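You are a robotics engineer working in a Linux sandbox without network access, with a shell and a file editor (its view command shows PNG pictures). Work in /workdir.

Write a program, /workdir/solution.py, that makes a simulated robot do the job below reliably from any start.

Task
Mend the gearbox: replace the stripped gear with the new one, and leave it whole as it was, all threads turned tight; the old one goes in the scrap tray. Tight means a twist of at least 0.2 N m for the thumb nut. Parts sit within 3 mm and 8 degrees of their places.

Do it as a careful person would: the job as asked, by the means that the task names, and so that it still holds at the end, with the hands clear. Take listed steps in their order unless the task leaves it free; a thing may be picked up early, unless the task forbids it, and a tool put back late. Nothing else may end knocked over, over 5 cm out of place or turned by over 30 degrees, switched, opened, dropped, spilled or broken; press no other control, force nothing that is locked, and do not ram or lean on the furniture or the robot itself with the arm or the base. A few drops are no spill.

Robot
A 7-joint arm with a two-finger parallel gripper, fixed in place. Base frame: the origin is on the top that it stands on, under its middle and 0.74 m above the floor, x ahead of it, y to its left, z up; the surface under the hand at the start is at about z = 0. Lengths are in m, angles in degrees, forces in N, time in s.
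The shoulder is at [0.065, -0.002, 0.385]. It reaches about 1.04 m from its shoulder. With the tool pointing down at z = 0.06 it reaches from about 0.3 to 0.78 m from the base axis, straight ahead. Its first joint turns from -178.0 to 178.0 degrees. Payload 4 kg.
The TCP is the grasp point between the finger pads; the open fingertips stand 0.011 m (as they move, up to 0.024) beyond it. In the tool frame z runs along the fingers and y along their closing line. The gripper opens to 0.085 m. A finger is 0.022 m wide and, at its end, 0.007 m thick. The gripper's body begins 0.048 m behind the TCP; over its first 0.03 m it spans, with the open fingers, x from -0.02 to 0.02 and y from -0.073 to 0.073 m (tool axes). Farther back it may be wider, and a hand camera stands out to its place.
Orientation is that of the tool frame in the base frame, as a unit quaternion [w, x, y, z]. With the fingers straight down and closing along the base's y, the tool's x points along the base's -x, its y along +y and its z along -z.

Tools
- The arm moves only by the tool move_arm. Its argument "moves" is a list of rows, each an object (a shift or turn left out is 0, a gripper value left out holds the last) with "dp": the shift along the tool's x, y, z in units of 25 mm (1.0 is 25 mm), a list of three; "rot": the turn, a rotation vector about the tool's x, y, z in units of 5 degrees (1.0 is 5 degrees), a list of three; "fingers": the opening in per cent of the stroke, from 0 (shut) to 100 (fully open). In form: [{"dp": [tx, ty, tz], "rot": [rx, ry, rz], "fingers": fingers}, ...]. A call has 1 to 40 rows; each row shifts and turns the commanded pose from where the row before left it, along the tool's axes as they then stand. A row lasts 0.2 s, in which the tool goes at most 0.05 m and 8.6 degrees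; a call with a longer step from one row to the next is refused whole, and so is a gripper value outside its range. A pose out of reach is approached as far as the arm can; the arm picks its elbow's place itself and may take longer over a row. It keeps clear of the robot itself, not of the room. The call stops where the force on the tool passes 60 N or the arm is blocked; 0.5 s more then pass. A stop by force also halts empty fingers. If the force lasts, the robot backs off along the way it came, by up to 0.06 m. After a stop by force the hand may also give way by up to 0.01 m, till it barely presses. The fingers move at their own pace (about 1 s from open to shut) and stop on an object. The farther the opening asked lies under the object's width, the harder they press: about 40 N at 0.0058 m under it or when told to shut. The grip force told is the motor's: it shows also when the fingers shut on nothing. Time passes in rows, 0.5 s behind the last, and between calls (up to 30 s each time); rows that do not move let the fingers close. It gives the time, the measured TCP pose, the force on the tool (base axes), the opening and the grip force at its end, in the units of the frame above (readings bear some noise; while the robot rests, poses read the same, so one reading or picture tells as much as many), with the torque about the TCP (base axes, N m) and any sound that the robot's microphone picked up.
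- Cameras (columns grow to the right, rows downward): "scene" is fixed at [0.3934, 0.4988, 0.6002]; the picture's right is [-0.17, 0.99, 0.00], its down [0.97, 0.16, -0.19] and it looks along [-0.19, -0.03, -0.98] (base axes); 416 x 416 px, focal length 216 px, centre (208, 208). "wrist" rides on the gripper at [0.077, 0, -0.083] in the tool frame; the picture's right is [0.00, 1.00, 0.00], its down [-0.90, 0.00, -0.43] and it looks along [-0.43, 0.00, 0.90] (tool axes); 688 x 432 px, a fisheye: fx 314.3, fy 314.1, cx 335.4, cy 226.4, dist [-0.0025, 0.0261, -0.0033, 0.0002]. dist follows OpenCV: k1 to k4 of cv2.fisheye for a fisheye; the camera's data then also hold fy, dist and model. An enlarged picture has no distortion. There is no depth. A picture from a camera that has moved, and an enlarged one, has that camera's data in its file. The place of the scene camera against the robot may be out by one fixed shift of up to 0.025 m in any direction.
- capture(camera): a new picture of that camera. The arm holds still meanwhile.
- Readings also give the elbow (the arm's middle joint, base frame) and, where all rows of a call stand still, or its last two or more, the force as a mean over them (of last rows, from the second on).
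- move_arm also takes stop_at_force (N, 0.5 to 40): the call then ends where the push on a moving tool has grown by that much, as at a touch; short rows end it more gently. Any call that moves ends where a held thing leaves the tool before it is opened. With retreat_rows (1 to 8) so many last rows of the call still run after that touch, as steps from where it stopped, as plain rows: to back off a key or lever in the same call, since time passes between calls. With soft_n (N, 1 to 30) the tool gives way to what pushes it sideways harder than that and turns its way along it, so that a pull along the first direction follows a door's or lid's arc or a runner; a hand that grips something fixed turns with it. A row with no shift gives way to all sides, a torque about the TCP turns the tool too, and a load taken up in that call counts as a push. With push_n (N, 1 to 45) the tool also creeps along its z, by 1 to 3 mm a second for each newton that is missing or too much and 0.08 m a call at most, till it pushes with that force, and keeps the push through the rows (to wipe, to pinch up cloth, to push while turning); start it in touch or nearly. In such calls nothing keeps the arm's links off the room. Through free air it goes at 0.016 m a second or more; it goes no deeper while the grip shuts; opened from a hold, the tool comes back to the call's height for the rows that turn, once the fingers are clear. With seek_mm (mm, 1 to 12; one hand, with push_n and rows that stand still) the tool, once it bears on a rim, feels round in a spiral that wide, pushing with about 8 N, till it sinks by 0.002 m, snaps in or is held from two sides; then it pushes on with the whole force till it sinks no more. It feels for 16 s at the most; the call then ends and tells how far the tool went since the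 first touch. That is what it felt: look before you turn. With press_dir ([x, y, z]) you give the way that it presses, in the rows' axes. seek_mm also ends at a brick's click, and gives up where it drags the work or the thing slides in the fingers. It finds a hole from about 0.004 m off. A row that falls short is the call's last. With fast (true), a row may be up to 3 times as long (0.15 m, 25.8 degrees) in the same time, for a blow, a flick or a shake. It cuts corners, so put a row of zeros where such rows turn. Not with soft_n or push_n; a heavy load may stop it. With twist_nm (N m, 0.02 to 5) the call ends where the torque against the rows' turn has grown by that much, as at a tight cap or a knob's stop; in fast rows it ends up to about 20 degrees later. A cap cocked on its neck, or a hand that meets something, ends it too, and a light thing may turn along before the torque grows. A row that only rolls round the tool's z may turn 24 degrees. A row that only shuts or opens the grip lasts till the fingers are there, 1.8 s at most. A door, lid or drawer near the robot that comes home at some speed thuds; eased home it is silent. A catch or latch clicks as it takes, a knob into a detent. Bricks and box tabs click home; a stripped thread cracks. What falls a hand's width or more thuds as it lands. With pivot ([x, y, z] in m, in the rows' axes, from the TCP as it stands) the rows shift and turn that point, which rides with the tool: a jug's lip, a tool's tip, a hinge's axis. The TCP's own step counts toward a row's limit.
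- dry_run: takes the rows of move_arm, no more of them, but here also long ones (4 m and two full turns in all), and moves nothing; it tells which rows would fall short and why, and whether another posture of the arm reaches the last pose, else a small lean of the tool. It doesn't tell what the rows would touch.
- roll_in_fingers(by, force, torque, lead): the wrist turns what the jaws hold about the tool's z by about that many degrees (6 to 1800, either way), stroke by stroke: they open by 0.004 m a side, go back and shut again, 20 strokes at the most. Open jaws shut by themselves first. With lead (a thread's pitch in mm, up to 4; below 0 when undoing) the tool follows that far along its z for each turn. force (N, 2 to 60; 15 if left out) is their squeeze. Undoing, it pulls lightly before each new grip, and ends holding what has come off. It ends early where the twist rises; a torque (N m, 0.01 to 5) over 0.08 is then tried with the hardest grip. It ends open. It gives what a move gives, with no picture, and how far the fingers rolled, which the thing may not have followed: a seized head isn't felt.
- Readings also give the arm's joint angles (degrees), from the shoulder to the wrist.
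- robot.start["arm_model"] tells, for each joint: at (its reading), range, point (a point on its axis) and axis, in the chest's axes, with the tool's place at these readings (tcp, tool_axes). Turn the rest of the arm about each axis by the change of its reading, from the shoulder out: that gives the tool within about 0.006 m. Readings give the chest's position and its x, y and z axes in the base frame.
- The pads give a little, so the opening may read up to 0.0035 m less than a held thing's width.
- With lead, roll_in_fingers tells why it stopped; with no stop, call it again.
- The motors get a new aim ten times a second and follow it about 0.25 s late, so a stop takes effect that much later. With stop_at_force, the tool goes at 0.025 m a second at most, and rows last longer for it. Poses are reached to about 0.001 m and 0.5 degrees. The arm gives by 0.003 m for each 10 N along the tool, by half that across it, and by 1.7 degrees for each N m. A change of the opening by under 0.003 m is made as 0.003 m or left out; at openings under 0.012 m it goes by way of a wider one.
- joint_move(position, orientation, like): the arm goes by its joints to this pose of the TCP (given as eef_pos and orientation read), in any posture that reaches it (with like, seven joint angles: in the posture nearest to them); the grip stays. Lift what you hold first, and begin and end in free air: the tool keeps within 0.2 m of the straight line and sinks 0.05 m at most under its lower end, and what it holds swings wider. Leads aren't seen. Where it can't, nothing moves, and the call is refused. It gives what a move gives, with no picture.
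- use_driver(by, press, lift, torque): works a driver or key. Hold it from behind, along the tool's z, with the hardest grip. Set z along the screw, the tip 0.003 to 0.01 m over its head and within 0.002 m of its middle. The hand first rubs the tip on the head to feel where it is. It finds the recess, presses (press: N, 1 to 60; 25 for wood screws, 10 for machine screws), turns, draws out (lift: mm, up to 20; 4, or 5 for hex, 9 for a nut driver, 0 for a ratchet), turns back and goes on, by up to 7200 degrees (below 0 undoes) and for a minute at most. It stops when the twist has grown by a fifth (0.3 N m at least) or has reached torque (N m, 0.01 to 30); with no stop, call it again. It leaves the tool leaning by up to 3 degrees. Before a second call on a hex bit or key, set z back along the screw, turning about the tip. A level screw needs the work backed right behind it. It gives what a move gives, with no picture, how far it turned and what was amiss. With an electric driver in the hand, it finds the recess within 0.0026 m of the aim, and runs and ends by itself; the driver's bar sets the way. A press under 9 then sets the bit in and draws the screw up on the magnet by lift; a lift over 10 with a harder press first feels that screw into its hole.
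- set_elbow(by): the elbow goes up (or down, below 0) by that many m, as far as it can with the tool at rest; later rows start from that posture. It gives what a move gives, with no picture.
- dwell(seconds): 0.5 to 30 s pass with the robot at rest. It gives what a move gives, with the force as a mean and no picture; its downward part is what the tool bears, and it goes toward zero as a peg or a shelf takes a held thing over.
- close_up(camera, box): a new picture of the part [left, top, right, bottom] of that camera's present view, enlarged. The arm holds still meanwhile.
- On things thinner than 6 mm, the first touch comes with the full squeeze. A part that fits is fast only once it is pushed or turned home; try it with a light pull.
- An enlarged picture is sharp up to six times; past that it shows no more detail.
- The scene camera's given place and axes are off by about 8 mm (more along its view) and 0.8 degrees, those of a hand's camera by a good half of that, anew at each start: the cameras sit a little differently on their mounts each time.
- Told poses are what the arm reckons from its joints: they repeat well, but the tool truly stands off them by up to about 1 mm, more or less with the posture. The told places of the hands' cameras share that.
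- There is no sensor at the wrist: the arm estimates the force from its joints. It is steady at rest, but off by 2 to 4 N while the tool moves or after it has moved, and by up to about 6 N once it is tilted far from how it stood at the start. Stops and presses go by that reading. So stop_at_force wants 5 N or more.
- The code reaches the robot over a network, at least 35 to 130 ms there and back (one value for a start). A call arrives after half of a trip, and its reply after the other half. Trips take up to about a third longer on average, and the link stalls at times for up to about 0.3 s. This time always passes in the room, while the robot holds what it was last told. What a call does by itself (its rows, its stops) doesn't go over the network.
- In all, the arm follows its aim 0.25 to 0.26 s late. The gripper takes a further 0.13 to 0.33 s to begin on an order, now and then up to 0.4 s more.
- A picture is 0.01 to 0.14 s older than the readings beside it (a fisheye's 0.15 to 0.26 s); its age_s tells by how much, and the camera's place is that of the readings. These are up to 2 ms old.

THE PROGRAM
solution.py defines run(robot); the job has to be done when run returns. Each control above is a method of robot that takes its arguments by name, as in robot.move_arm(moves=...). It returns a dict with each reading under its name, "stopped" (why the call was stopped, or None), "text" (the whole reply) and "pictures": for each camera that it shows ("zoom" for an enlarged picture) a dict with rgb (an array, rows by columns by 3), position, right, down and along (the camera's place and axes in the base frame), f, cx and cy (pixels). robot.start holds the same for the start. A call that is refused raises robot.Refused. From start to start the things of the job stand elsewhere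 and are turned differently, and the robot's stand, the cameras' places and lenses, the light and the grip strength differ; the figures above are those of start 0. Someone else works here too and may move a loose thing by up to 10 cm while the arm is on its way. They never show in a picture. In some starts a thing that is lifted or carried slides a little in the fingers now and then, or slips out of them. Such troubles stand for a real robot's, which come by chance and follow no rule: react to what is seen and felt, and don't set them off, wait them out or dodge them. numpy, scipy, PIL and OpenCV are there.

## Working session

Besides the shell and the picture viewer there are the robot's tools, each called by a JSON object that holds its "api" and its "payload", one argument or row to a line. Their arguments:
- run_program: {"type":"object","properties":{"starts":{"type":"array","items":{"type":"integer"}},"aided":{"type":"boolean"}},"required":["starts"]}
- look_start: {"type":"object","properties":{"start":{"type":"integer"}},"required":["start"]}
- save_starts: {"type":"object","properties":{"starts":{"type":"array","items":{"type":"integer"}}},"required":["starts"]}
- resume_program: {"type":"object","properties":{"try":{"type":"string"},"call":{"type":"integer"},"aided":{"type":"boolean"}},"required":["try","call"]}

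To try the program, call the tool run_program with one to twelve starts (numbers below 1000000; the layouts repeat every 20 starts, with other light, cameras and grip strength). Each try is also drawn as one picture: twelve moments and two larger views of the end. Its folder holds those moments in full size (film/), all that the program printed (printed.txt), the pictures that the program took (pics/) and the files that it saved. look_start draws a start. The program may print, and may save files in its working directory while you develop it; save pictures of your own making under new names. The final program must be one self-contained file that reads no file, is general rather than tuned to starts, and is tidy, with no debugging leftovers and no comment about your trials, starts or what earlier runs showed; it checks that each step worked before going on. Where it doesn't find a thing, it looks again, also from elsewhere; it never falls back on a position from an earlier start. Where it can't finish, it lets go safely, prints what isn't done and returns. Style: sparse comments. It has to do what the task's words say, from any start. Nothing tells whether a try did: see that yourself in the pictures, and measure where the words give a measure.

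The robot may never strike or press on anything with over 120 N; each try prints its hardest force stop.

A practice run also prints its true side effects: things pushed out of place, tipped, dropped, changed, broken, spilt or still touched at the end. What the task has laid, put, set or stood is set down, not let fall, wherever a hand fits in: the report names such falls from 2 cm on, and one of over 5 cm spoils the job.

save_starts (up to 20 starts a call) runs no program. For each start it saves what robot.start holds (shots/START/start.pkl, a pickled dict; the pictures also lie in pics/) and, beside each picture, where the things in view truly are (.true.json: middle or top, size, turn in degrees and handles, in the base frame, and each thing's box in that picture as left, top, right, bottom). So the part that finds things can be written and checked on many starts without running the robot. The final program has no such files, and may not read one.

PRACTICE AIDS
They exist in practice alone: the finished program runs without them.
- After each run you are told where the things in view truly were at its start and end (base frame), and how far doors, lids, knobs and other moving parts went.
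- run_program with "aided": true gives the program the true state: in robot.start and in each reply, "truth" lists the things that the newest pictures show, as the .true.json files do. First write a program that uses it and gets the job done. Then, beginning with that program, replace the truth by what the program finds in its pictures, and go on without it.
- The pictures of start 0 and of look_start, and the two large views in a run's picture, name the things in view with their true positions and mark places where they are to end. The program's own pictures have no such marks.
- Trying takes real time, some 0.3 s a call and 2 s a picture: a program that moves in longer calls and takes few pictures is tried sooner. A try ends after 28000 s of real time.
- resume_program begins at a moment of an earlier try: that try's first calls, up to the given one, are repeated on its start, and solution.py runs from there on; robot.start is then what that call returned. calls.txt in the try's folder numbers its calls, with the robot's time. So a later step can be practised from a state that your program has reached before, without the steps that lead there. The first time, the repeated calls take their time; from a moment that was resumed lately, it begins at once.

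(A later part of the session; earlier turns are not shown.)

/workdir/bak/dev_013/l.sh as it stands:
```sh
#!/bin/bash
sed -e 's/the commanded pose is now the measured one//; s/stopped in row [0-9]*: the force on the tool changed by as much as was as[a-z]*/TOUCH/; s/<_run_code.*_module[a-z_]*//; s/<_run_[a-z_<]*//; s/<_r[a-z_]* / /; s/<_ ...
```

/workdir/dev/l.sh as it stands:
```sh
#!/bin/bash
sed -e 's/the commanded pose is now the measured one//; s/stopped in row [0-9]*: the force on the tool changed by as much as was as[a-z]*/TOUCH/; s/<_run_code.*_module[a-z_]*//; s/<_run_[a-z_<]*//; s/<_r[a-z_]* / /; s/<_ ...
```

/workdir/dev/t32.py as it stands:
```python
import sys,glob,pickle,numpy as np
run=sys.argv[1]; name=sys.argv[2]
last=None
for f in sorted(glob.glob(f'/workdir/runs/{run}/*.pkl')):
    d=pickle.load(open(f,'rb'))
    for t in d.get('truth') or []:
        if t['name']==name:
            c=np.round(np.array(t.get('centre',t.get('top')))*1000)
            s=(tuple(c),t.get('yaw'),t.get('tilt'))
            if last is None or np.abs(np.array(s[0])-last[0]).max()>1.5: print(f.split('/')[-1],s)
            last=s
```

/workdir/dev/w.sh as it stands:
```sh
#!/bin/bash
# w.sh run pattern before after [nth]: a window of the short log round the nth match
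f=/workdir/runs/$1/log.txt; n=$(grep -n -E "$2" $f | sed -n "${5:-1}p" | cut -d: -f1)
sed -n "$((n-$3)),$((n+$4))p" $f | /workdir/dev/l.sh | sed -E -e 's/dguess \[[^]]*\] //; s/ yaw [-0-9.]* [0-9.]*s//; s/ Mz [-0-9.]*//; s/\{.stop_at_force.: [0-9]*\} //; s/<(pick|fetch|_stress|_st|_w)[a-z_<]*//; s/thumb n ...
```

```bash
cd /workdir && python3 dev/t32.py 029_start3000 "scrap tray"; python3 dev/t32.py 029_start3000 scrap; python3 dev/t32.py 029_start3001 scrap;  grep -E "SEE|PRINT|INJECT" runs/029_start3000/log.txt | dev/l.sh | cut -c1-170 | tail -50
```

```text
010_inspect_thumbnut.pkl ((np.float64(528.0), np.float64(491.0), np.float64(14.0)), -135.0, 0)
105_confirm_bridge.pkl ((np.float64(467.0), np.float64(556.0), np.float64(14.0)), -135.0, 0)
001_wide.pkl ((np.float64(528.0), np.float64(491.0), np.float64(4.0)), -135.0, None)
073_wide.pkl ((np.float64(467.0), np.float64(556.0), np.float64(4.0)), -135.0, None)
001_wide.pkl ((np.float64(720.0), np.float64(-126.0), np.float64(4.0)), 180.0, None)
065_wide.pkl ((np.float64(721.0), np.float64(-70.0), np.float64(4.0)), 178.0, None)
130_wide.pkl ((np.float64(719.0), np.float64(-79.0), np.float64(4.0)), 178.0, None)
152_wide.pkl ((np.float64(723.0), np.float64(-40.0), np.float64(4.0)), 178.0, None)
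165_wide.pkl ((np.float64(723.0), np.float64(-48.0), np.float64(4.0)), 179.0, None)
PRINT bridge: the arm didn't get there: it fell short
 SEE 74 spot bridge share 0.17 off4 [544.9 571.6 -0.4] tilt 2 dguess [12.5 -8.2 -0.4] ERR [322.1 149.8 -7.9] tilt 138 yaw -128.0 1.6s
 SEE 75 spot bridge share 0.21 off4 [455.3 616.1 13.5] tilt 94 dguess [-1.7 8.6 13.5] ERR [227. 199.3 -2.] tilt 138 yaw -128.0 1.7s
 SEE 76 spot bridge share 0.15 off2FLOAT [431.8 571.4 27.4] tilt 61 dguess [-2.6 -13.5 27.4] ERR [204.5 154.3 16.1] tilt 138 yaw -128.0 1.2s
 SEE 77 spot bridge share 0.06 off2 [475.4 583.1 26.6] tilt 86 dguess [3.3 13.3 26.6] ERR [244.9 161.6 12.1] tilt 138 yaw -128.0 1.3s
 SEE 78 spot bridge share 0.20 off4 [423.3 504.3 17.4] tilt 88 dguess [-11.1 -15.3 17.4] ERR [205.6 87.6 2.7] tilt 138 yaw -128.0 1.6s
 SEE 81 spot bridge share 0.50 off10FLOAT [274.9 363.7 84.1] tilt 16 dguess [-221.6 -206.7 84.1] ERR [52.9 -56.4 76.3] tilt 138 yaw -128.0 1.4s
 SEE 82 spot bridge share 0.20 off2FLOAT [453.6 595.5 21.8] tilt 164 dguess [14.9 12.5 21.8] ERR [228.6 173.5 -0.4] tilt 138 yaw -128.0 1.7s
 SEE 83 spot bridge share 0.22 off4 [425.8 516.3 3.4] tilt 22 dguess [-15.5 6.2 3.4] ERR [204.9 96.1 -4.7] tilt 138 yaw -128.0 1.6s
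 SEE 84 spot bridge share 0.29 off3FLOAT [420.6 512.1 8.3] tilt 84 dguess [2. -20.6 8.3] ERR [202.8 95.5 -5.8] tilt 138 yaw -128.0 1.6s
 SEE 86 spot bridge share 0.27 off8 [301.5 335.8 84.8] tilt 16 dguess [-152.9 -164.7 84.8] ERR [80.4 -86.9 77.] tilt 138 yaw -128.0 1.5s
 SEE 87 spot bridge share 0.13 off10 [307.4 327.9 85.3] tilt 4 dguess [-159.6 -265.6 85.3] ERR [84.2 -94.5 77.8] tilt 138 yaw -128.0 1.1s
 SEE 88 spot bridge share 0.22 off9 [299.7 337.7 84.7] tilt 11 dguess [-129.6 -187.9 84.7] ERR [78.1 -84.7 77.1] tilt 138 yaw -128.0 1.7s
 SEE 89 spot bridge share 0.24 off9 [302. 335.4 84.2] tilt 4 dguess [-132.3 -243. 84.2] ERR [79.4 -86.2 76.7] tilt 138 yaw -128.0 1.6s
 SEE 90 spot bridge share 0.24 off1FLOAT [504.7 533.3 15.9] tilt 21 dguess [7.6 2.6 15.9] ERR [283.8 113. 7.9] tilt 138 yaw -128.0 1.9s
 SEE 92 spot bridge share 0.26 off6 [429.7 603.7 29.7] tilt 84 dguess [-17.1 15. 29.7] ERR [211.9 176.3 15.5] tilt 138 yaw -128.0 1.9s
 SEE 93 spot bridge share 0.08 off2 [481.3 568.3 16.] tilt 176 dguess [1.8 9.8 16.] ERR [258.3 146.8 -6.5] tilt 138 yaw -128.0 1.5s
 SEE 94 spot bridge share 0.18 off3 [449.6 492. 15.2] tilt 9 dguess [-4.8 -6.1 15.2] ERR [227.3 69.2 7.6] tilt 138 yaw -128.0 1.8s
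 SEE 95 spot bridge share 0.11 off4 [496.3 590. 27.4] tilt 55 dguess [-5.8 -23.8 27.4] ERR [277.8 172.3 16.6] tilt 138 yaw -128.0 1.5s
 SEE 96 spot bridge share 0.40 off8 [407.5 511.4 14.5] tilt 66 dguess [-6.7 -27. 14.5] ERR [189.3 94.2 2.5] tilt 138 yaw -128.0 2.1s
 SEE 98 spot bridge share 0.18 off3 [509. 591.5 11.9] tilt 56 dguess [-21.7 10.1 11.9] ERR [290.4 173.9 1.1] tilt 138 yaw -128.0 1.9s
 SEE 99 spot bridge share 0.16 off2 [429.1 578.8 29.9] tilt 93 dguess [-1. -12.7 29.9] ERR [211.8 151.9 14.5] tilt 138 yaw -128.0 1.8s
 SEE 100 spot bridge share 0.06 off3FLOAT [444.9 579.6 27.2] tilt 55 dguess [-23. 20.9 27.2] ERR [228. 157.2 16.5] tilt 138 yaw -128.0 1.5s
 SEE 101 spot bridge share 0.23 off3 [506.2 591.5 20.5] tilt 59 dguess [0.6 -15. 20.5] ERR [287.7 174.1 9.4] tilt 138 yaw -128.0 2.0s
 SEE 102 spot bridge share 0.12 off5 [418. 504.4 29.5] tilt 90 dguess [-7.1 -24.2 29.5] ERR [200.7 87.3 14.6] tilt 138 yaw -128.0 1.8s
PRINT bridge: the bridge is not to be seen
 SEE 104 spot bridge share 0.46 off1 [225.9 420.8 18.6] tilt 164 dguess [3.2 -4.7 18.6] ERR [4.5 -2.6 -3.6] tilt 138 yaw -128.0 1.2s
 SEE 105 confirm bridge share 0.28 off2FLOAT [218.1 408.2 -5.4] tilt 13 dguess [-7.9 -12.6 -24.5] ERR [-3.4 -13. -13.1] tilt 138 yaw -128.0 1.9s
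 SEE 106 confirm bridge share 0.22 off2FLOAT [219.3 408.2 -6.8] tilt 16 dguess [1.3 0.1 -1.4] ERR [-3.2 -11.8 -14.6] tilt 138 yaw -128.0 1.8s
 SEE 108 spot bridge share 0.47 off1 [226.3 420.8 18.6] tilt 165 dguess [5. -2.2 18.6] ERR [4.8 -2.5 -3.6] tilt 138 yaw -128.0 1.3s
 SEE 109 confirm bridge share 0.41 off1 [224.1 420.8 18.2] tilt 43 dguess [-2.2 -0. -0.6] ERR [5.1 -4.4 8.7] tilt 138 yaw -128.0 1.8s
 SEE 110 confirm bridge share 0.43 off1 [224.5 421.1 18.2] tilt 43 dguess [0.4 0.3 -0.] ERR [5.5 -4.1 8.7] tilt 138 yaw -128.0 2.2s
 SEE 112 spot bridge share 0.67 off0 [190.9 449. 15.1] tilt 89 dguess [8. -6.9 15.1] ERR [0.7 1.3 1.2] tilt 90 yaw -135.0 1.7s
 SEE 113 confirm bridge share 0.57 off0 [191.9 448.9 13.2] tilt 91 dguess [0.9 -0.1 -2.2] ERR [1.6 1.2 -0.9] tilt 90 yaw -135.0 1.7s
 SEE 115 spot bridge share 0.65 off0 [178. 457.9 -1.4] tilt 1 dguess [-0.4 0.6 -1.4] ERR [0. 2. -1.9] tilt 0 yaw -135.0 1.8s
 SEE 116 confirm bridge share 0.53 off0 [178. 456.4 1.1] tilt 0 dguess [0.1 -1.4 -0.4] ERR [0. 0.4 0.6] tilt 0 yaw -135.0 1.5s
INJECT drop 27 -> [1. -86. 8.] tilt 0
 SEE 119 spot bridge share 0.62 off0 [240.4 396.7 1.5] tilt 1 dguess [-0. 0.6 1.5] ERR [0.4 0.7 1.] tilt 0 yaw -141.0 1.6s
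 SEE 120 confirm bridge share 0.55 off0 [239.9 395.8 1.3] tilt 0 dguess [-0.5 -0.9 -0.2] ERR [-0.1 -0.2 0.8] tilt 0 yaw -141.0 2.0s
INJECT drop 24 -> [1. -61. 8.] tilt 0
 SEE 123 spot bridge share 0.67 off1 [258.9 379.2 1.7] tilt 1 dguess [2.7 -2.2 1.7] ERR [0.8 1.2 1.2] tilt 0 yaw -137.0 3.8s
PRINT bridge: there is no way to grip the bridge
 SEE 125 spot bridge share 0.68 off0 [258.9 379.1 1.8] tilt 1 dguess [2.7 -2.3 1.8] ERR [0.8 1.1 1.3] tilt 0 yaw -137.0 3.4s
PRINT bridge: there is no way to grip the bridge
 SEE 127 spot bridge share 0.68 off0 [258.9 379.2 2.5] tilt 1 dguess [1.9 -2. 2.5] ERR [0.8 1.1 2.] tilt 0 yaw -137.0 3.5s
PRINT bridge: there is no way to grip the bridge
 SEE 129 spot bridge share 0.68 off0 [258.8 379.3 2.1] tilt 1 dguess [1.7 -1.9 2.1] ERR [0.7 1.3 1.6] tilt 0 yaw -137.0 3.1s
PRINT bridge: there is no way to grip the bridge
PRINT FAIL the bridge can't be managed
PRINT The gearbox is mended.
```

```bash
cd /workdir && dev/w.sh 029_start3000 "INJECT drop 24" 3 40 1; ls runs/029_start3000 | head -30 | tr '\n' ' '
```

```text
travel<drop<_flip p [284 352 144] F [-0 -0 -0] gap 28 q [49 37 -11 110 12 32 -24] 
grip<drop<_flip p [284 352 144] F [0 -0 0] gap 40 q [49 37 -11 110 12 32 -24] 
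dwell report<drop<_flip {'seconds': 1} p [284 352 144] F [-0 -0 0] gap 40 q [49 37 -11 110 12 32 -24] 
INJECT drop 24 -> [-5 -117 15.] tilt 138
 SEE 34 spot bridge share 0.35 off1 [226 421 18] tilt 14 ERR [4 -2 10] tilt 138
travel p [227 419 144] F [0 -0 -0] gap 52 q [59 40 -13 104 14 36 -29] 
travel p [227 420 90] F [0 0 -0] gap 52 q [61 46 -10 105 16 29 -31] 
 SEE 35 confirm bridge share 0.26 off2 [226 419 17] tilt 7 ERR [4 -3 9] tilt 138
 SEE 37 spot bridge share 0.21 off8 [302 337 87] tilt 7 ERR [79 -85 80] tilt 138
 SEE 38 spot bridge share 0.21 off9 [303 336 87] tilt 13 ERR [78 -84 80.] tilt 138
 SEE 40 spot bridge share 0.26 off2 [517 533 22] tilt 171 ERR [293 111 0] tilt 138
 SEE 41 spot bridge share 0.33 off10 [313 343 84] tilt 7 ERR [91 -78 77] tilt 138
 SEE 42 spot bridge share 0.11 off2 [570 472 20] tilt 26 ERR [346 53 11] tilt 138
 SEE 43 spot bridge share 0.07 off2 [549 503 15] tilt 170 ERR [326 82 -7.] tilt 138
 SEE 44 spot bridge share 0.36 off4 [562 530 19] tilt 60 ERR [344 113 7] tilt 138
 SEE 46 spot bridge share 0.21 off9 [300 334 88.] tilt 15 ERR [77 -85 80] tilt 138
 SEE 47 spot bridge share 0.17 off9 [300 335 84] tilt 4 ERR [78 -86 76] tilt 138
 SEE 49 spot bridge share 0.15 off5 [517 551 13] tilt 91 ERR [288 134 -1] tilt 138
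 SEE 50 spot bridge share 0.27 off4 [476 442 31] tilt 80 ERR [258 25 18] tilt 138
 SEE 51 spot bridge share 0.09 off3 [551 451 12] tilt 58 ERR [332 24 1] tilt 138
 SEE 52 spot bridge share 0.06 off2 [539 524 29.] tilt 93 ERR [323 102 13] tilt 138
 SEE 53 spot bridge share 0.27 off4 [564 522 25] tilt 55 ERR [346 104 15] tilt 138
 SEE 55 spot bridge share 0.12 off8 [463 453 11] tilt 60 ERR [244 36 0] tilt 138
 SEE 56 spot bridge share 0.25 off4 [507 537 21] tilt 168 ERR [283 113 -0] tilt 138
 SEE 57 spot bridge share 0.24 off2 [560 442 9] tilt 94 ERR [331 26 -6] tilt 138
 SEE 58 spot bridge share 0.09 off0 [525 492 22] tilt 171 ERR [301 70 0] tilt 138
 SEE 59 spot bridge share 0.28 off3 [553 526 31] tilt 54 ERR [334 108 21] tilt 138
 SEE 61 spot bridge share 0.12 off3 [510 537 14] tilt 20 ERR [289 114 6] tilt 138
 SEE 62 spot bridge share 0.15 off5 [494 446 12] tilt 9 ERR [271 23 4] tilt 138
 SEE 63 spot bridge share 0.21 off3 [576 456 28] tilt 84 ERR [348 39 14.] tilt 138
001_wide.pkl 002_spot_gearbox.pkl 003_wide.pkl 004_spot_gearbox.pkl 005_wide.pkl 006_spot_scraptra.pkl 007_spot_newgear.pkl 008_wide.pkl 009_spot_scraptra.pkl 010_inspect_thumbnut.pkl 011_inspect_thumbnut.pkl 012_wide.pkl 013_wide.pkl 014_spot_bridge.pkl 015_confirm_bridge.pkl 016_wide.pkl 017_wide.pkl 018_spot_bridge.pkl 019_confirm_bridge.pkl 020_wide.pkl 021_wide.pkl 022_spot_bridge.pkl 023_wide.pkl 024_spot_bridge.pkl 025_confirm_bridge.pkl 026_wide.pkl 027_wide.pkl 028_spot_bridge.pkl 029_wide.pkl 030_spot_bridge.pkl 
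```

```bash
cd /workdir && grep -E "SEE|PRINT|INJECT|drag" runs/029_start3001/log.txt | dev/l.sh | sed -E 's/dguess \[[^]]*\] //; s/ yaw [-0-9.]* [0-9.]*s//' | cut -c1-150 | sed -n 8,200p | grep -v -E "share 0\.[012][0-9] "
```

```text
 SEE 12 confirm thumb nut share 0.63 off1 [512.6 2.3 16.6] tilt 179 ERR [-1.2 -0.8 -0.9] tilt 180
 SEE 13 inspect thumb nut share 0.60 off2 [459.3 31.6 76.5] tilt 110 ERR [-0.7 -0.1 -0.4] tilt 110
 SEE 15 spot thumb nut share 0.63 off1 [463.5 44.5 0.4] tilt 2 ERR [-0.6 -1.2 -0.1] tilt 0
 SEE 16 confirm thumb nut share 0.61 off1 [463.9 45.1 1.3] tilt 2 ERR [-0.4 -0.7 0.8] tilt 0
 SEE 17 inspect thumb nut share 0.51 off1 [458. 23.1 58.8] tilt 1 ERR [-1.2 0.1 0.3] tilt 1
INJECT drop 47 -> [3. -67. 14.] tilt 90
 SEE 20 spot bridge share 0.56 off1 [444.6 -17.7 13.2] tilt 90 ERR [-0.4 -0.2 -0.7] tilt 90
185 399 travel<drag<pick<fetch<_flip p [444.4 -14.2 143.7] F [-2.7, 2.2, -0.6] Mz 0.13 gap 0.0 q [-22 38 -29 116 33 33 59] 
186 400 travel<drag<pick<fetch<_flip p [444.2 -14.5 72.3] F [0.2, 2.6, 1.0] Mz 0.08 gap 0.0 q [-15 46 -18 118 41 21 52] 
187 402 drag<pick<fetch<_flip {'stop_at_force': 6} p [444.8 -13.3 51.4] F [-0.5, 1.2, 1.2] Mz 0.03 gap 0.0 q [-13 49 -15 118 42 17 50] TOUCH 
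188 410 drag<pick<fetch<_flip {'push_n': 8} p [422.4 17.1 51.4] F [1.3, -2.1, 6.9] Mz 0.05 gap 0.0 q [-5 48 -11 122 43 12 44] 
189 412 rise<drag<pick<fetch<_flip p [421.1 18.3 141.2] F [-2.2, 1.1, 0.3] Mz 0.1 gap 0.0 q [-16 36 -26 121 34 29 53] 
 SEE 22 spot bridge share 0.52 off0 [421.2 13.6 11.] tilt 90 ERR [-0.9 0.1 -3.] tilt 90
 SEE 23 confirm bridge share 0.56 off0 [422.4 12.2 11.9] tilt 91 ERR [0.4 -1.3 -2.3] tilt 90
PRINT bridge: it slipped out of the fingers
 SEE 25 spot bridge share 0.66 off0 [419.7 6.6 -1.3] tilt 1 ERR [-1.2 -0.3 -1.8] tilt 0
 SEE 26 confirm bridge share 0.55 off0 [419.5 6.4 1.1] tilt 0 ERR [-1.6 -0.5 0.6] tilt 0
INJECT drop 45 -> [-2. -46. 41.] tilt 0
 SEE 29 spot bridge share 0.63 off0 [449.2 -31.6 32.5] tilt 0 ERR [-0.8 -0.6 -1.] tilt 0
221 471 travel<drag<pick<fetch<_flip p [449.5 -33.9 143.1] F [-0.6, 1.4, -0.8] Mz 0.05 gap 0.0 q [-25 39 -29 115 34 34 63] 
222 473 travel<drag<pick<fetch<_flip p [449.4 -34.8 92.2] F [-1.9, 2.2, -0.6] Mz 0.14 gap 0.0 q [-21 45 -23 116 39 26 58] 
223 475 drag<pick<fetch<_flip {'stop_at_force': 6} p [450.1 -35. 71.4] F [-1.8, 1.3, 1.8] Mz 0.17 gap 0.0 q [-19 47 -20 117 41 22 56] TOUCH 
224 483 drag<pick<fetch<_flip {'push_n': 8} p [449.1 18. 45.5] F [-1.3, 1.3, 0.3] Mz 0.24 gap 0.0 q [-8 50 -15 117 41 17 48] 
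225 484 drag<pick<fetch<_flip {'push_n': 8} p [449.3 20.4 40.6] F [-0.5, 3.3, 0.8] Mz 0.2 gap 0.0 q [-7 51 -14 117 42 16 47] 
226 486 rise<drag<pick<fetch<_flip p [449.2 21.3 143.6] F [-1.8, -0.2, -0.1] Mz 0.07 gap 0.0 q [-17 38 -28 116 33 32 56] 
 SEE 31 spot bridge share 0.77 off0 [448.4 -9.9 15.9] tilt 178 ERR [-0.5 -1.2 0.4] tilt 180
231 499 travel<drag<pick<fetch<_flip p [448.7 -13.4 143.6] F [-2.0, 0.3, 0.3] Mz 0.2 gap 0.0 q [-22 38 -28 115 32 33 59] 
232 500 travel<drag<pick<fetch<_flip p [447.9 -13.6 60.4] F [-1.2, 0.1, 0.5] Mz 0.11 gap 0.0 q [-13 48 -16 117 41 19 51] 
233 503 drag<pick<fetch<_flip {'stop_at_force': 6} p [449.3 -13.8 38.6] F [-2.0, 1.7, 1.7] Mz 0.04 gap 0.0 q [-11 51 -13 117 42 15 49] TOUCH 
234 510 drag<pick<fetch<_flip {'push_n': 8} p [450.8 25.7 38.3] F [-1.2, -2.1, 7.7] Mz 0.14 gap 0.0 q [-5 51 -13 117 41 15 45] 
235 512 rise<drag<pick<fetch<_flip p [450.7 26.5 140.4] F [-0.3, 0.1, -0.7] Mz -0.09 gap 0.0 q [-15 39 -27 116 32 32 53] 
 SEE 33 spot bridge share 0.73 off0 [450.2 29.8 15.2] tilt 180 ERR [-0.8 -0.2 -0.3] tilt 180
 SEE 34 confirm bridge share 0.73 off0 [449.6 29.6 16.] tilt 177 ERR [-1.4 -0.8 0.5] tilt 180
INJECT roll -> [-40. -88. 8.] tilt 0
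 SEE 37 spot bridge share 0.67 off0 [488. 10.7 0.1] tilt 1 ERR [-0. -1.2 -0.4] tilt 0
 SEE 38 confirm bridge share 0.57 off0 [487.4 10.6 0.8] tilt 0 ERR [-0.7 -1.4 0.3] tilt 0
INJECT drop 43 -> [-7. -73. 14.] tilt 90
 SEE 41 spot bridge share 0.50 off0 [454.1 -11.9 11.7] tilt 90 ERR [-0.8 -0.4 -2.3] tilt 90
273 582 travel<drag<pick<fetch<_flip p [454.5 -7.5 143.3] F [-1.1, 0.6, -0.2] Mz 0.01 gap 0.0 q [-22 39 -30 115 34 34 57] 
274 584 travel<drag<pick<fetch<_flip p [453.8 -8. 73.] F [-1.6, 2.1, 0.9] Mz 0.04 gap 0.0 q [-16 47 -21 116 41 23 51] 
275 586 drag<pick<fetch<_flip {'stop_at_force': 6} p [453.2 -8.4 51.4] F [-1.2, 1.7, 1.4] Mz 0.16 gap 0.0 q [-14 50 -18 116 43 20 50] TOUCH 
276 594 drag<pick<fetch<_flip {'push_n': 8} p [428.6 32.4 51.5] F [-0.9, 0.5, 8.7] Mz 0.0 gap 0.0 q [-4 48 -12 121 44 14 42] 
277 596 drag<pick<fetch<_flip {'push_n': 8} p [427.2 35. 51.3] F [-0.3, -1.8, 9.3] Mz 0.0 gap 0.0 q [-3 48 -12 121 44 14 41] 
278 598 rise<drag<pick<fetch<_flip p [426. 36.3 141.1] F [-2.4, 1.5, -0.5] Mz -0.11 gap 0.0 q [-14 37 -27 120 34 30 50] 
 SEE 43 spot bridge share 0.58 off0 [428.1 30.6 15.6] tilt 90 ERR [-0.9 -1.9 1.7] tilt 90
 SEE 44 confirm bridge share 0.59 off0 [428.9 30.9 11.9] tilt 90 ERR [-0.2 -1.6 -2.2] tilt 90
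 SEE 46 spot bridge share 0.67 off0 [456.5 76.9 -0.5] tilt 1 ERR [-0.4 -1.1 -1.] tilt 0
 SEE 49 spot bridge share 0.65 off0 [507.1 83.3 0.] tilt 0 ERR [-1. -0.7 -0.5] tilt 0
 SEE 50 confirm bridge share 0.53 off0 [506.5 83.2 0.4] tilt 0 ERR [-1.5 -0.8 -0.1] tilt 0
PRINT bridge: it slipped out of the fingers
 SEE 52 spot bridge share 0.68 off0 [508.1 83. -0.3] tilt 0 ERR [-0.9 0. -0.8] tilt 0
 SEE 53 confirm bridge share 0.51 off0 [507.6 82.4 0.6] tilt 0 ERR [-1.4 -0.5 0.1] tilt 0
INJECT drop 41 -> [-2. -77. 14.] tilt 90
 SEE 56 spot bridge share 0.45 off0 [451.3 -10. 22.] tilt 90 ERR [0.7 -2.5 8.1] tilt 90
335 702 travel<drag<pick<fetch<_flip p [449.9 -5.8 143.2] F [-0.9, 1.9, 1.8] Mz 0.26 gap 0.0 q [-15 37 -20 115 23 31 73] 
336 703 travel<drag<pick<fetch<_flip p [451.3 -6.1 89.] F [-0.5, -0.2, 0.9] Mz 0.08 gap 0.0 q [-11 44 -14 117 27 21 69] 
337 706 drag<pick<fetch<_flip {'stop_at_force': 6} p [451.2 -6.2 51.4] F [-2.3, 0.7, 0.7] Mz 0.13 gap 0.0 q [-9 49 -10 117 29 16 67] TOUCH 
338 713 drag<pick<fetch<_flip {'push_n': 8} p [448.6 32. 51.5] F [-0.3, -1.9, 9.2] Mz 0.03 gap 0.0 q [-2 48 -9 117 28 15 63] 
339 715 rise<drag<pick<fetch<_flip p [447.9 33.7 141.7] F [-1.2, 2.0, -0.4] Mz -0.04 gap 0.0 q [-8 37 -19 116 23 29 67] 
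 SEE 58 spot bridge share 0.64 off0 [447.5 28.7 13.5] tilt 90 ERR [-0.8 -0.9 -0.5] tilt 90
344 726 travel<drag<pick<fetch<_flip p [446.6 33.1 143.2] F [1.0, 1.0, 1.5] Mz 0.03 gap 0.0 q [-10 37 -21 116 25 31 70] 
345 727 travel<drag<pick<fetch<_flip p [446. 32.8 71.9] F [-1.9, 2.5, 1.9] Mz 0.12 gap 0.0 q [-5 46 -13 117 31 19 65] 
346 729 drag<pick<fetch<_flip {'stop_at_force': 6} p [445.8 32.4 51.5] F [0.7, -0.9, 0.5] Mz 0.09 gap 0.0 q [-3 49 -11 117 32 16 64] TOUCH 
347 736 drag<pick<fetch<_flip {'push_n': 8} p [441.1 71. 51.5] F [0.7, -1.2, 6.7] Mz 0.22 gap 0.0 q [2 48 -10 118 30 15 59] 
348 738 rise<drag<pick<fetch<_flip p [440.1 71.7 140.7] F [-2.7, 1.8, 0.7] Mz 0.01 gap 0.0 q [-4 37 -20 117 25 29 64] 
 SEE 60 spot bridge share 0.65 off0 [442.8 66.8 13.4] tilt 90 ERR [-0.8 0.1 -0.6] tilt 90
 SEE 61 confirm bridge share 0.57 off0 [444.5 66.4 11.8] tilt 91 ERR [0.9 -0.2 -2.3] tilt 90
PRINT bridge: the fingers missed the bridge
367 777 travel<drag<pick<fetch<_flip p [697.3 -84.6 143.9] F [-2.2, 0.5, -0.9] Mz 0.09 gap 0.0 q [-14 60 -15 57 15 63 90] 
368 779 travel<drag<pick<fetch<_flip p [696.7 -84.7 96.4] F [-1.2, 0.8, 0.9] Mz 0.08 gap 0.0 q [-13 64 -15 58 15 58 89] 
369 782 drag<pick<fetch<_flip {'stop_at_force': 6} p [697.1 -85.4 50.8] F [-2.2, 1.8, 1.3] Mz 0.07 gap 0.0 q [-13 68 -14 57 16 55 88] 
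370 790 drag<pick<fetch<_flip {'push_n': 8} p [699.1 -34.3 26.9] F [-0.8, -1.9, 7.8] Mz 0.1 gap 0.0 q [-8 70 -13 59 16 52 83] 
371 791 drag<pick<fetch<_flip {'push_n': 8} p [699. -31.9 27.1] F [-0.7, -1.2, 8.4] Mz 0.04 gap 0.0 q [-8 70 -13 59 16 52 83] 
372 794 rise<drag<pick<fetch<_flip p [696.8 -29.6 139.] F [-2.7, 1.7, 0.1] Mz 0.02 gap 0.0 q [-9 60 -15 59 15 62 84] 
 SEE 68 spot bridge share 0.30 off4 [773.4 -74. 17.4] tilt 58 ERR [334.7 -148.2 7.4] tilt 90
 SEE 70 spot bridge share 0.43 off10 [467. -75.3 84.1] tilt 13 ERR [23.7 -149.1 77.4] tilt 90
 SEE 75 spot bridge share 0.30 off2 [699.5 -17.9 29.6] tilt 89 ERR [254.3 -99.4 15.8] tilt 90
 SEE 82 spot bridge share 0.42 off10 [467.7 -84.5 84.9] tilt 14 ERR [24.5 -159. 78.2] tilt 90
 SEE 87 spot bridge share 0.30 off2FLOAT [744. -33.6 23.4] tilt 170 ERR [297.7 -107.7 2.] tilt 90
 SEE 95 spot bridge share 0.35 off3 [703.5 -126.4 28.9] tilt 85 ERR [258.7 -192.9 15.5] tilt 90
 SEE 97 spot bridge share 0.30 off5 [714.9 -10.3 27.7] tilt 84 ERR [269.6 -91.7 14.5] tilt 90
 SEE 101 spot bridge share 0.70 off0FLOAT [445.2 66.4 17.5] tilt 90 ERR [-1.4 -0.3 3.5] tilt 90
 SEE 102 confirm bridge share 0.55 off0FLOAT [447.6 66.2 12.9] tilt 91 ERR [1. -0.5 -1.1] tilt 90
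PRINT bridge: the fingers met something at the bridge
 SEE 104 spot bridge share 0.56 off1 [445.1 70.1 13.3] tilt 90 ERR [1.7 -11.3 -0.7] tilt 90
 SEE 112 spot bridge share 0.32 off4 [769.1 -69.9 24.2] tilt 59 ERR [330.6 -144. 14.] tilt 90
 SEE 113 spot bridge share 0.44 off10 [467.6 -84. 84.2] tilt 14 ERR [24.4 -158.3 77.5] tilt 90
 SEE 116 confirm bridge share 0.34 off3 [722.6 -16.4 30.3] tilt 98 ERR [277.3 -97.8 15.2] tilt 90
 SEE 119 spot bridge share 0.40 off10 [467.3 -84. 84.4] tilt 14 ERR [24.1 -158.3 77.6] tilt 90
 SEE 127 spot bridge share 0.33 off2 [711.7 -18.5 30.4] tilt 89 ERR [266.5 -100. 16.6] tilt 90
 SEE 128 confirm bridge share 0.30 off3 [736. -19.4 28.2] tilt 89 ERR [290.8 -100.9 14.3] tilt 90
 SEE 129 confirm bridge share 0.39 off2 [737.5 -18.2 26.1] tilt 94 ERR [292.3 -99.7 11.6] tilt 90
PRINT bridge: the fingers missed the bridge
 SEE 133 spot bridge share 0.40 off10 [467.7 -84.4 84.7] tilt 15 ERR [24.5 -158.8 78.] tilt 90
 SEE 141 confirm bridge share 0.32 off3 [722.3 -26.3 30.7] tilt 93 ERR [277.1 -107.8 16.3] tilt 90
 SEE 144 spot bridge share 0.38 off10 [464.3 -75.2 84.4] tilt 7 ERR [20.2 -149.2 77.9] tilt 90
517 1050 travel<drag<pick<fetch<_flip p [688.8 -40.3 143.1] F [-1.1, 2.2, -0.4] Mz 0.19 gap 0.0 q [-17 62 -32 60 30 65 74] 
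518 1052 travel<drag<pick<fetch<_flip p [689.5 -40.9 74.8] F [-0.7, 0.4, -0.5] Mz 0.04 gap 0.0 q [-16 68 -31 61 34 58 72] 
519 1054 drag<pick<fetch<_flip {'stop_at_force': 6} p [689. -40.2 30.3] F [0.1, 0.7, -0.3] Mz 0.11 gap 0.0 q [-16 72 -29 61 35 54 72] 
520 1062 drag<pick<fetch<_flip {'push_n': 8} p [692.8 -2.2 27.1] F [-2.2, -2.1, 7.4] Mz -0.09 gap 0.0 q [-12 72 -28 61 34 54 68] 
521 1064 rise<drag<pick<fetch<_flip p [691.9 0.2 138.3] F [-2.0, 0.4, 0.3] Mz -0.02 gap 0.0 q [-13 62 -31 60 30 64 70] 
 SEE 154 spot bridge share 0.38 off10 [467.6 -84.2 84.8] tilt 14 ERR [24.4 -158.5 78.1] tilt 90
 SEE 161 spot bridge share 0.36 off2 [701.2 11.8 32.] tilt 92 ERR [256. -69.7 17.6] tilt 90
 SEE 162 confirm bridge share 0.34 off3 [713.8 12. 26.9] tilt 92 ERR [268.6 -69.5 12.7] tilt 90
 SEE 163 confirm bridge share 0.38 off3FLOAT [735.4 13.4 24.] tilt 99 ERR [290.2 -68. 8.9] tilt 90
 SEE 164 confirm bridge share 0.32 off3FLOAT [741.6 13.2 23.4] tilt 98 ERR [296.4 -68.3 8.4] tilt 90
PRINT bridge: the fingers missed the bridge
 SEE 167 spot bridge share 0.33 off4 [769.2 -49.4 28.] tilt 58 ERR [330.6 -123.5 18.] tilt 90
 SEE 169 spot bridge share 0.39 off10 [467.5 -84.3 84.2] tilt 14 ERR [24.3 -158.7 77.5] tilt 90
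 SEE 170 spot bridge share 0.41 off10 [467.6 -84.4 84.] tilt 14 ERR [24.4 -158.7 77.3] tilt 90
 SEE 176 confirm bridge share 0.33 off3 [739.9 3.1 23.2] tilt 87 ERR [294.7 -78.3 9.6] tilt 90
 SEE 177 confirm bridge share 0.38 off3 [738.9 4.8 22.3] tilt 95 ERR [293.8 -76.6 7.7] tilt 90
PRINT bridge: the fingers missed the bridge
PRINT FAIL the bridge can't be managed
PRINT The gearbox is mended.
```

```bash
cd /workdir && dev/w.sh 029_start3001 "fingers missed the bridge" 3 14 1; echo; dev/w.sh 029_start3000 "it fell short" 22 3 1
```

```text
grip<close_on p [444 73 36] F [-2 1 15] gap 26 q [8 50 -2 117 8 11 -6] 
grip<check_grip<close_on p [445 73 43.] F [-1 1 0] gap 27 q [7 49 -3 117 8 12 -6] 
pick p [444 72 85] F [-1 1 -0] gap 27 q [6 43 -4 117 8 18 -5] 
PRINT bridge: the fingers missed the bridge
 SEE 64 spot bridge share 0.29 off2 [697 -73 28] tilt 92 ERR [252 -155 14] tilt 90
travel<drag p [697 -84 143] F [-2 0 -0] gap 0 q [-14 60 -15 57 15 63 90] 
travel<drag p [696 -84 96] F [-1 0 0] gap 0 q [-13 64 -15 58 15 58 89] 
drag p [697 -85 50] F [-2 1 1] gap 0 q [-13 68 -14 57 16 55 88] 
drag {'push_n': 8} p [699 -34 26] F [-0 -1 7] gap 0 q [-8 70 -13 59 16 52 83] 
drag {'push_n': 8} p [699 -31 27] F [-0 -1 8] gap 0 q [-8 70 -13 59 16 52 83] 
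rise<drag p [696 -29 139.] F [-2 1 0] gap 0 q [-9 60 -15 59 15 62 84] 
 SEE 66 spot bridge share 0.18 off2 [696 -26 15] tilt 11 ERR [252 -102 8] tilt 90
 SEE 67 spot bridge share 0.18 off5 [650 -67 19] tilt 86 ERR [212 -141 6] tilt 90

 SEE 62 spot bridge share 0.15 off5 [494 446 12] tilt 9 ERR [271 23 4] tilt 138
 SEE 63 spot bridge share 0.21 off3 [576 456 28] tilt 84 ERR [348 39 14.] tilt 138
 SEE 64 spot bridge share 0.05 off3 [516 526 15] tilt 177 ERR [292 104 -7] tilt 138
 SEE 65 spot bridge share 0.20 off4 [573 530 24] tilt 94 ERR [345 103 8] tilt 138
PRINT bridge: the bridge is not to be seen
 SEE 67 spot bridge share 0.50 off1 [227 421 20] tilt 164 ERR [5 -2 -1] tilt 138
travel p [230 419 143] F [0 -0 0] gap 52 q [60 40 -10 104 11 36 -26] 
travel p [229 418 70] F [1 0 0] gap 52 q [62 49 -8 105 13 26 -28] 
 SEE 68 confirm bridge share 0.20 off1 [218 411 -0] tilt 1 ERR [-4 -10 -7] tilt 138
 SEE 70 spot bridge share 0.21 off9 [302 337 86] tilt 7 ERR [78 -84 79] tilt 138
 SEE 72 spot bridge share 0.28 off2 [516 532 23] tilt 170 ERR [292 109 0] tilt 138
travel<drag p [516 530 143] F [0 -1 0] gap 0 q [44 71 -20 32 19 77 79] 
travel<drag p [519 529 84] F [0 0 1] gap 0 q [43 75 -20 35 20 71 78] 
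drag p [519 529 39] F [0 1 0] gap 0 q [44 79 -19 34 20 67 78] 
drag {'push_n': 8} p [486 567 27] F [3 -2 7] gap 0 q [48 81 -19 30 20 68 75] 
drag {'push_n': 8} p [459 595 27] F [2 -2 8] gap 0 q [52 83 -18 26 20 70 73] 
rise<drag p [455 593 136] F [0 0 0] gap 0 q [52 74 -19 27 19 79 73] 
PRINT bridge: the arm didn't get there: it fell short
 SEE 74 spot bridge share 0.17 off4 [544 571 -0] tilt 2 ERR [322 149 -7] tilt 138
```

```bash
cd /workdir && cat dev/p1_shapes.py | sed -n 1,260p
```

```text
# ---------------------------------------------------------------- shapes

@dataclass
class Round:
    r: float
    z0: float
    z1: float
    teeth: float = 0.0
    x: float = 0.0
    hollow: bool = False

    def inside(self, P, margin=0.0):
        near = (P[..., 0] - self.x) ** 2 + P[..., 1] ** 2 < (self.r - self.teeth / 2 + margin) ** 2
        return near & (P[..., 2] > self.z0 - margin) & (P[..., 2] < self.z1 + margin)

    def edges(self, eye, pitch):
        face = self.z1 if eye[2] > self.z0 else self.z0
        for z in (self.z0, self.z1):
            for r in {self.r, self.r - self.teeth} if z == face else {self.r}:
                a = np.linspace(0, 2 * np.pi, max(12, int(6.3 * r / pitch)), endpoint=False)
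                c, s = np.cos(a), np.sin(a)
                yield np.c_[self.x + r * c, r * s, z + 0 * a], np.c_[-s, c, 0 * a], 3.1 if self.teeth else 1.0
        d = np.hypot(eye[0] - self.x, eye[1])
        if not self.hollow and d > 1.5 * self.r:
            for side in (-1, 1):
                a = np.arctan2(eye[1], eye[0] - self.x) + side * np.arccos(self.r / d)
                foot = np.array([self.x + self.r * np.cos(a), self.r * np.sin(a), self.z0])
                yield line(foot, foot + UP * (self.z1 - self.z0), pitch)

    def skin(self):
        a = np.linspace(0, 2 * np.pi, 24, endpoint=False)
        return np.vstack([np.c_[self.x + self.r * np.cos(a), self.r * np.sin(a), z + 0 * a]
                          for z in (self.z0, self.z1)])


@dataclass
class Block:
    lo: tuple
    hi: tuple
    hollow: bool = False

    def inside(self, P, margin=0.0):
        return ((P > np.subtract(self.lo, margin)) & (P < np.add(self.hi, margin))).all(-1)

    def edges(self, eye, pitch):
        corners = self.skin()
        for i in range(8):
            for bit in (1, 2, 4):
                if not i & bit:
                    yield line(corners[i], corners[i | bit], 2 * pitch)

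    def skin(self):
        return np.array([[(self.hi if i >> k & 1 else self.lo)[k] for k in range(3)] for i in range(8)], float)


class Pan:
    """The scrap tray: an open box with rounded corners."""
    hollow = False
    half, corner, height = np.array([65, 55]), 7, 29.5
    loops = (0, 1.5), (0, height), (2.5, height), (3.2, 4)  # inset and height of its edges

    def inside(self, P, margin=0.0):
        out = norm(np.maximum(np.abs(P[..., :2]) - self.half + self.corner, 0), axis=-1) - self.corner
        z = P[..., 2]
        return (out < margin) & (z > -margin) & (z < self.height + margin) & (np.minimum(-out, z) < 3 + margin)

    def edges(self, eye, pitch):
        for (inset, z), yaw in product(self.loops, range(0, 360, 90)):
            x, y = self.half[::-1] if yaw % 180 else self.half
            yield line(*standing(UP * z, yaw)([[x - inset, s * (y - self.corner), 0] for s in (-1, 1)]), 2 * pitch)

    def skin(self):
        return Block((*-self.half, 0), (*self.half, self.height)).skin()


def line(a, b, pitch):
    n = int(norm(b - a) / pitch)
    s = (np.arange(n)[:, None] + 0.5) / max(n, 1)
    return a + s * (b - a), np.tile((b - a) / norm(b - a), (n, 1)), 1.0


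def within(solids, P, margin=0.0):
    hit = np.zeros(P.shape[:-1], bool)
    for solid in solids:
        if not solid.hollow:
            hit |= solid.inside(P, margin)
    return hit


def hidden(solids, P, eye, steps, margin):
    ray = eye - P
    ray /= norm(ray, axis=1, keepdims=True)
    return within(solids, P[:, None] + steps[:, None] * ray[:, None], margin).any(1)


def fingertip(gap):
    """How far the fingertips stand beyond the TCP at this opening."""
    return np.sqrt(57.0 ** 2 - (gap / 2 - 6.0) ** 2) - 33.0


def finger_blocks(gap):
    h, tip = gap / 2, fingertip(gap)
    spans = [(11, h, h + 7.5, tip - 38, tip), (14, h + 6, h + 17, tip - 38, tip - 10),
             (20, h + 1, h + 26, tip - 75, tip - 32), (22, 0, 73, -90, -46)]
    return [Block((-x, min(s * y0, s * y1), z0), (x, max(s * y0, s * y1), z1))
            for x, y0, y1, z0, z1 in spans for s in (-1, 1)]


@lru_cache(64)
def hand_points(gap):
    """Points on the outside of the fingers, the gripper's body, its camera and the wrist."""
    blocks = finger_blocks(gap) + [Block((-38, -42, -145), (38, 42, -80)), Block((38, -25, -115), (98, 25, -68)),
                                   Block((-44, -44, -350), (44, 44, -145))]
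    points = []
    for block in blocks:
        spans = [np.linspace(a, b, int((b - a) / 6) + 2) for a, b in zip(block.lo, block.hi)]
        grid = np.stack(np.meshgrid(*spans), -1).reshape(-1, 3)
        points.append(grid[~block.inside(grid, -0.1)])
    return np.vstack(points)


def between_pads(width, gap):
    """Points that the pads sweep as they shut from this opening on this width."""
    y = np.arange(width / 2, gap / 2, 1.5)
    return np.array(list(product((-10, 0, 10), np.r_[-y, y], fingertip(gap) - np.arange(1, 30, 7))))


def bore(height, r=3.27, x=0.0):
    return Round(r, 0, height, x=x, hollow=True)


def lifted(solids, x, z):
    return [replace(s, x=s.x + x, z0=s.z0 + z, z1=s.z1 + z) if isinstance(s, Round)
            else Block(tuple(np.add(s.lo, (x, 0, z))), tuple(np.add(s.hi, (x, 0, z)))) for s in solids]


@dataclass(eq=False)
class Thing:
    name: str
    solids: list
    colour: str
    blot: tuple  # seen from above: half length, half width, radius
    seat: tuple = (0, 0)  # x and z of its foot in the gearbox
    home: tuple = (0, 0)  # x and y beside the gearbox where it is best laid aside
    grip: float = 0.0  # height of the TCP over its foot
    width: float = 0.0
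    pose: Pose = None

    def __post_init__(self):
        self.skin = np.vstack([s.skin() for s in self.solids])
        self.middle = (self.skin.min(0) + self.skin.max(0)) / 2
        self.radius = norm(self.skin - self.middle, axis=1).max()
        points = np.random.default_rng(0).uniform(self.skin.min(0), self.skin.max(0), (1500, 3))
        self.body = points[within(self.solids, points)]
        self.round, self.rests = not self.blot[0], [0, 90, 180]
        if self.round:
            solid = [s for s in self.solids if not s.hollow]
            centre = np.average([s.z0 + s.z1 for s in solid], weights=[s.r ** 2 * (s.z1 - s.z0) for s in solid]) / 2
            self.energy = [self.depth(turn(SIDE, tilt)) + centre * np.cos(np.radians(tilt)) for tilt in range(181)]
            self.rests = sorted({self.settle(tilt) for tilt in range(181)})

    def settle(self, tilt):
        """The tilt at which it comes to lie when let go at this one."""
        if not self.round:
            return 0
        tilt = min(int(tilt), 180)
        lowest = min((tilt, max(tilt - 1, 0), min(tilt + 1, 180)), key=self.energy.__getitem__)
        return tilt if lowest == tilt else self.settle(lowest)

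    def stances(self, yaw, fallen):
        """The ways in which it may lie: on the level or, after a fall, also propped on something."""
        if self.round:
            tilts = self.rests + [t for t in range(20, 180, 20) if fallen and min(abs(t - r) for r in self.rests) > 5]
            return [turn(UP, yaw) @ turn(SIDE, tilt) for tilt in tilts
                    for yaw in np.arange(0, 360, 17 / max(np.sin(np.radians(tilt)), 0.01))]
        rolls, pitches = ((0, 25, -25, 55, -55, 90, -90, 180), (0, 9, -9)) if fallen else ([0], [0])
        return [turn(UP, yaw + turned) @ turn(SIDE, pitch) @ turn([1, 0, 0], roll)
                for roll, pitch, turned in product(rolls, pitches, (0, -2.5, 2.5, -5, 5))]

    def holds(self):
        """Where it can be gripped, the best first: the pads' middle, the line that they bear on, and the width."""
        if not self.round:
            return [((x, 0, self.grip - 15), np.outer(range(1, 15), UP) + [x, 0, 0], self.width) for x in (0, 30, -30)]
        waist = min(self.solids, key=lambda s: abs(2 * s.r - self.width))
        wheel = max(self.solids, key=lambda s: s.r)
        return [(z * UP, np.outer(np.arange(s.z0 + 0.5, s.z1), UP), 2 * s.r)
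                for s, z in [(waist, self.grip - 15)] + [(wheel, (wheel.z0 + wheel.z1) / 2)] * (wheel is not waist)]

    def depth(self, R):
        """How far its lowest point lies under its origin when turned by R."""
        return -(self.skin @ R[2]).min()

    def level(self, pose):
        """The height of what it lies on."""
        z = pose.p[2] - self.depth(pose.R)
        return next((known for known in (0, PLATE.hi[2]) if abs(z - known) < 7), z)

    def raised(self, pose):
        """The pose, lifted out of what it lies on if it was seen too low."""
        return pose.shifted(UP * max(0, self.level(pose) - pose.p[2] + self.depth(pose.R)))

    def distance(self, P):
        """How far the points lie from it, seen from above."""
        half_length, half_width, radius = self.blot
        frame = standing(self.pose(self.middle) * FLAT, heading(self.pose.R[:, 0]))
        return norm(np.maximum(np.abs(frame.local(P * FLAT)) - [half_length, half_width, 0], 0), axis=-1) - radius

    def resting(self, at, R):
        """The pose with its middle over the point, and its lowest point at that height."""
        return Pose(at - (R @ self.middle) * FLAT + UP * self.depth(R), R)


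PITCH, STUD_X, STUD_TOP, SHAFT_TOP, THREAD_TOP = 1.0, 86.0, 101.0, 90.0, 95.0
CHAMFER = bore(0, 4.6)
GEAR = [Round(26, 0, 7, 2), Round(13.5, 7, 23, 2), Round(8, 23, 50), bore(50), CHAMFER]
BLACK = [Round(28.5, 0, 7, 2), Round(13.5, 7, 23, 2), Round(8, 23, 41), bore(41), CHAMFER]
BLUE = [Round(28.5, 0, 7, 2), Round(11, 7, 18), bore(18), CHAMFER]
DISC = [Round(26, 0, 2), Round(9, 2, 14), bore(14), CHAMFER, Round(20.2, 2, 2, hollow=True)]
NUT = [Round(6.9, 0, 8), Round(13.15, 8, 17), bore(0, 4.3), Round(3.27, 17, 17, hollow=True)]
BRIDGE = [Block((-100, -14, 0), (100, 14, 4)), Block((-50, -14, 4), (50, -11.8, 15)),
          Block((-50, 11.8, 4), (50, 14, 15))] + [bore(4, 3.4, x) for x in (-STUD_X, -40, 0, 40, STUD_X)]
PLATE = Block((-104, -48, 30), (104, 48, 33))
FRAME = [Block((-104, -48, 0), (104, 48, 33)), Block((-125, -12, 0), (125, 12, 6))] + [
    Round(r, 33, top, x=x) for x, r, top in ((-STUD_X, 6, STUD_TOP), (-40, 3, SHAFT_TOP), (0, 3, SHAFT_TOP),
                                             (40, 3, SHAFT_TOP), (STUD_X, 6, STUD_TOP))]
CLOSED = lifted(BRIDGE, 0, 85) + lifted(NUT, STUD_X, 89) + lifted(NUT, -STUD_X, 89) + [PLATE]
```

```bash
cd /workdir && cat dev/off.py dev/t33.py; for s in 3000 3003 3007 3012 3013; do echo == $s; grep -E "SEE|PRINT" runs/029_start$s/log.txt | dev/l.sh | sed -E 's/dguess \[[^]]*\] //' | tail -4 | head -2| cut -c1-150; done
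```

```text
exec(open('/workdir/dev/tl.py').read())
def offline(run):
    """A Job with the chart and the things of a saved run, as after the survey."""
    n=int(run.split('start')[-1])%20
    class R_: start=pickle.load(open('/workdir/shots/0/start.pkl','rb')); Refused=KeyError
    job=Job(R_); b=job.bench; V=[load2(f) for f in sorted(glob.glob(f'/workdir/runs/{run}/*.pkl'))[:16]]
    V=[v for v in V if v.d['box']]; b.box=Pose(*V[0].d['box']); az=job.arm.azimuth(b.box.p); b.yaw=az+wrap(2*(heading(b.box.R[:,0])-az))/2
    b.chart=Chart(b.box); job.arm.fix=V[0].d['fix']
    for p in b.fitted: p.pose=b.seat(p)
    for v in [v for v in V if 'wide' in v.name][:2]: b.chart.add(v)
    for v in V:
        for t in (b.tray,b.new):
            if v.d.get('name')==t.name and t.pose is None and v.d['share']>(.27 if t is b.tray else .34) and 'spot' in v.name: t.pose=v.fit
    b.chart.explain(b.tray); b.surveyed=True
    return job
exec(open('/workdir/dev/off.py').read())
for run,f,k in (('024_start118','107_spot_thumbnut',1),('024_start119','042_confirm_thumbnut',1),('024_start123','039_confirm_blackgea',5)):
    job=offline(run); b=job.bench; a=job.arm
    v=load2(f'runs/{run}/{f}.pkl')
    for t,p in zip(b.things,v.d['poses']): t.pose=p and Pose(*p)
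    th=b.things[k]; pose=v.fit; pose=Pose(pose.p,trued(pose.R,-UP,8))
    print(run,a.distance(pose.p),a.azimuth(pose.p))
    for n,(tool,w,g) in enumerate(job.free_grips(th,pose,False)):
        if n>7: break
        print('yaw',round(wrap(yaw_of(tool)-a.azimuth(pose.p))),'lean',round(np.degrees(np.arctan2(-tool.R[2,0]*-1,-tool.R[2,2]))),w,g,tool.p.round(),a.posture(tool).round(),a.posture(Pose(backed(tool).p*FLAT+144*UP,tool.R)).round())
== 3000
 SEE 129 spot bridge share 0.68 off0 [258.8 379.3 2.1] tilt 1 ERR [0.7 1.3 1.6] tilt 0 yaw -137.0 3.1s
PRINT bridge: there is no way to grip the bridge
== 3003
 SEE 46 spot bridge share 0.78 off0 [63.9 -502.5 16.] tilt 179 ERR [1. 0.5 0.5] tilt 180 yaw -98.0 3.1s
PRINT bridge: there is no way to grip the bridge
== 3007
 SEE 95 spot bridge share 0.81 off0 [73.7 -497.3 3.1] tilt 4 ERR [1.9 2.2 2.6] tilt 0 yaw -91.0 3.4s
PRINT bridge: there is no way to grip the bridge
== 3012
 SEE 20 spot bridge share 0.68 off0 [-32.6 -501.3 1.7] tilt 1 ERR [0.4 -1.3 1.2] tilt 0 yaw -88.0 4.4s
PRINT bridge: there is no way to grip the bridge
== 3013
 SEE 30 spot bridge share 0.71 off0 [326.3 323.8 15.2] tilt 179 ERR [0.3 -0.1 -0.3] tilt 180 yaw -118.0 3.3s
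PRINT bridge: there is no way to grip the bridge
```

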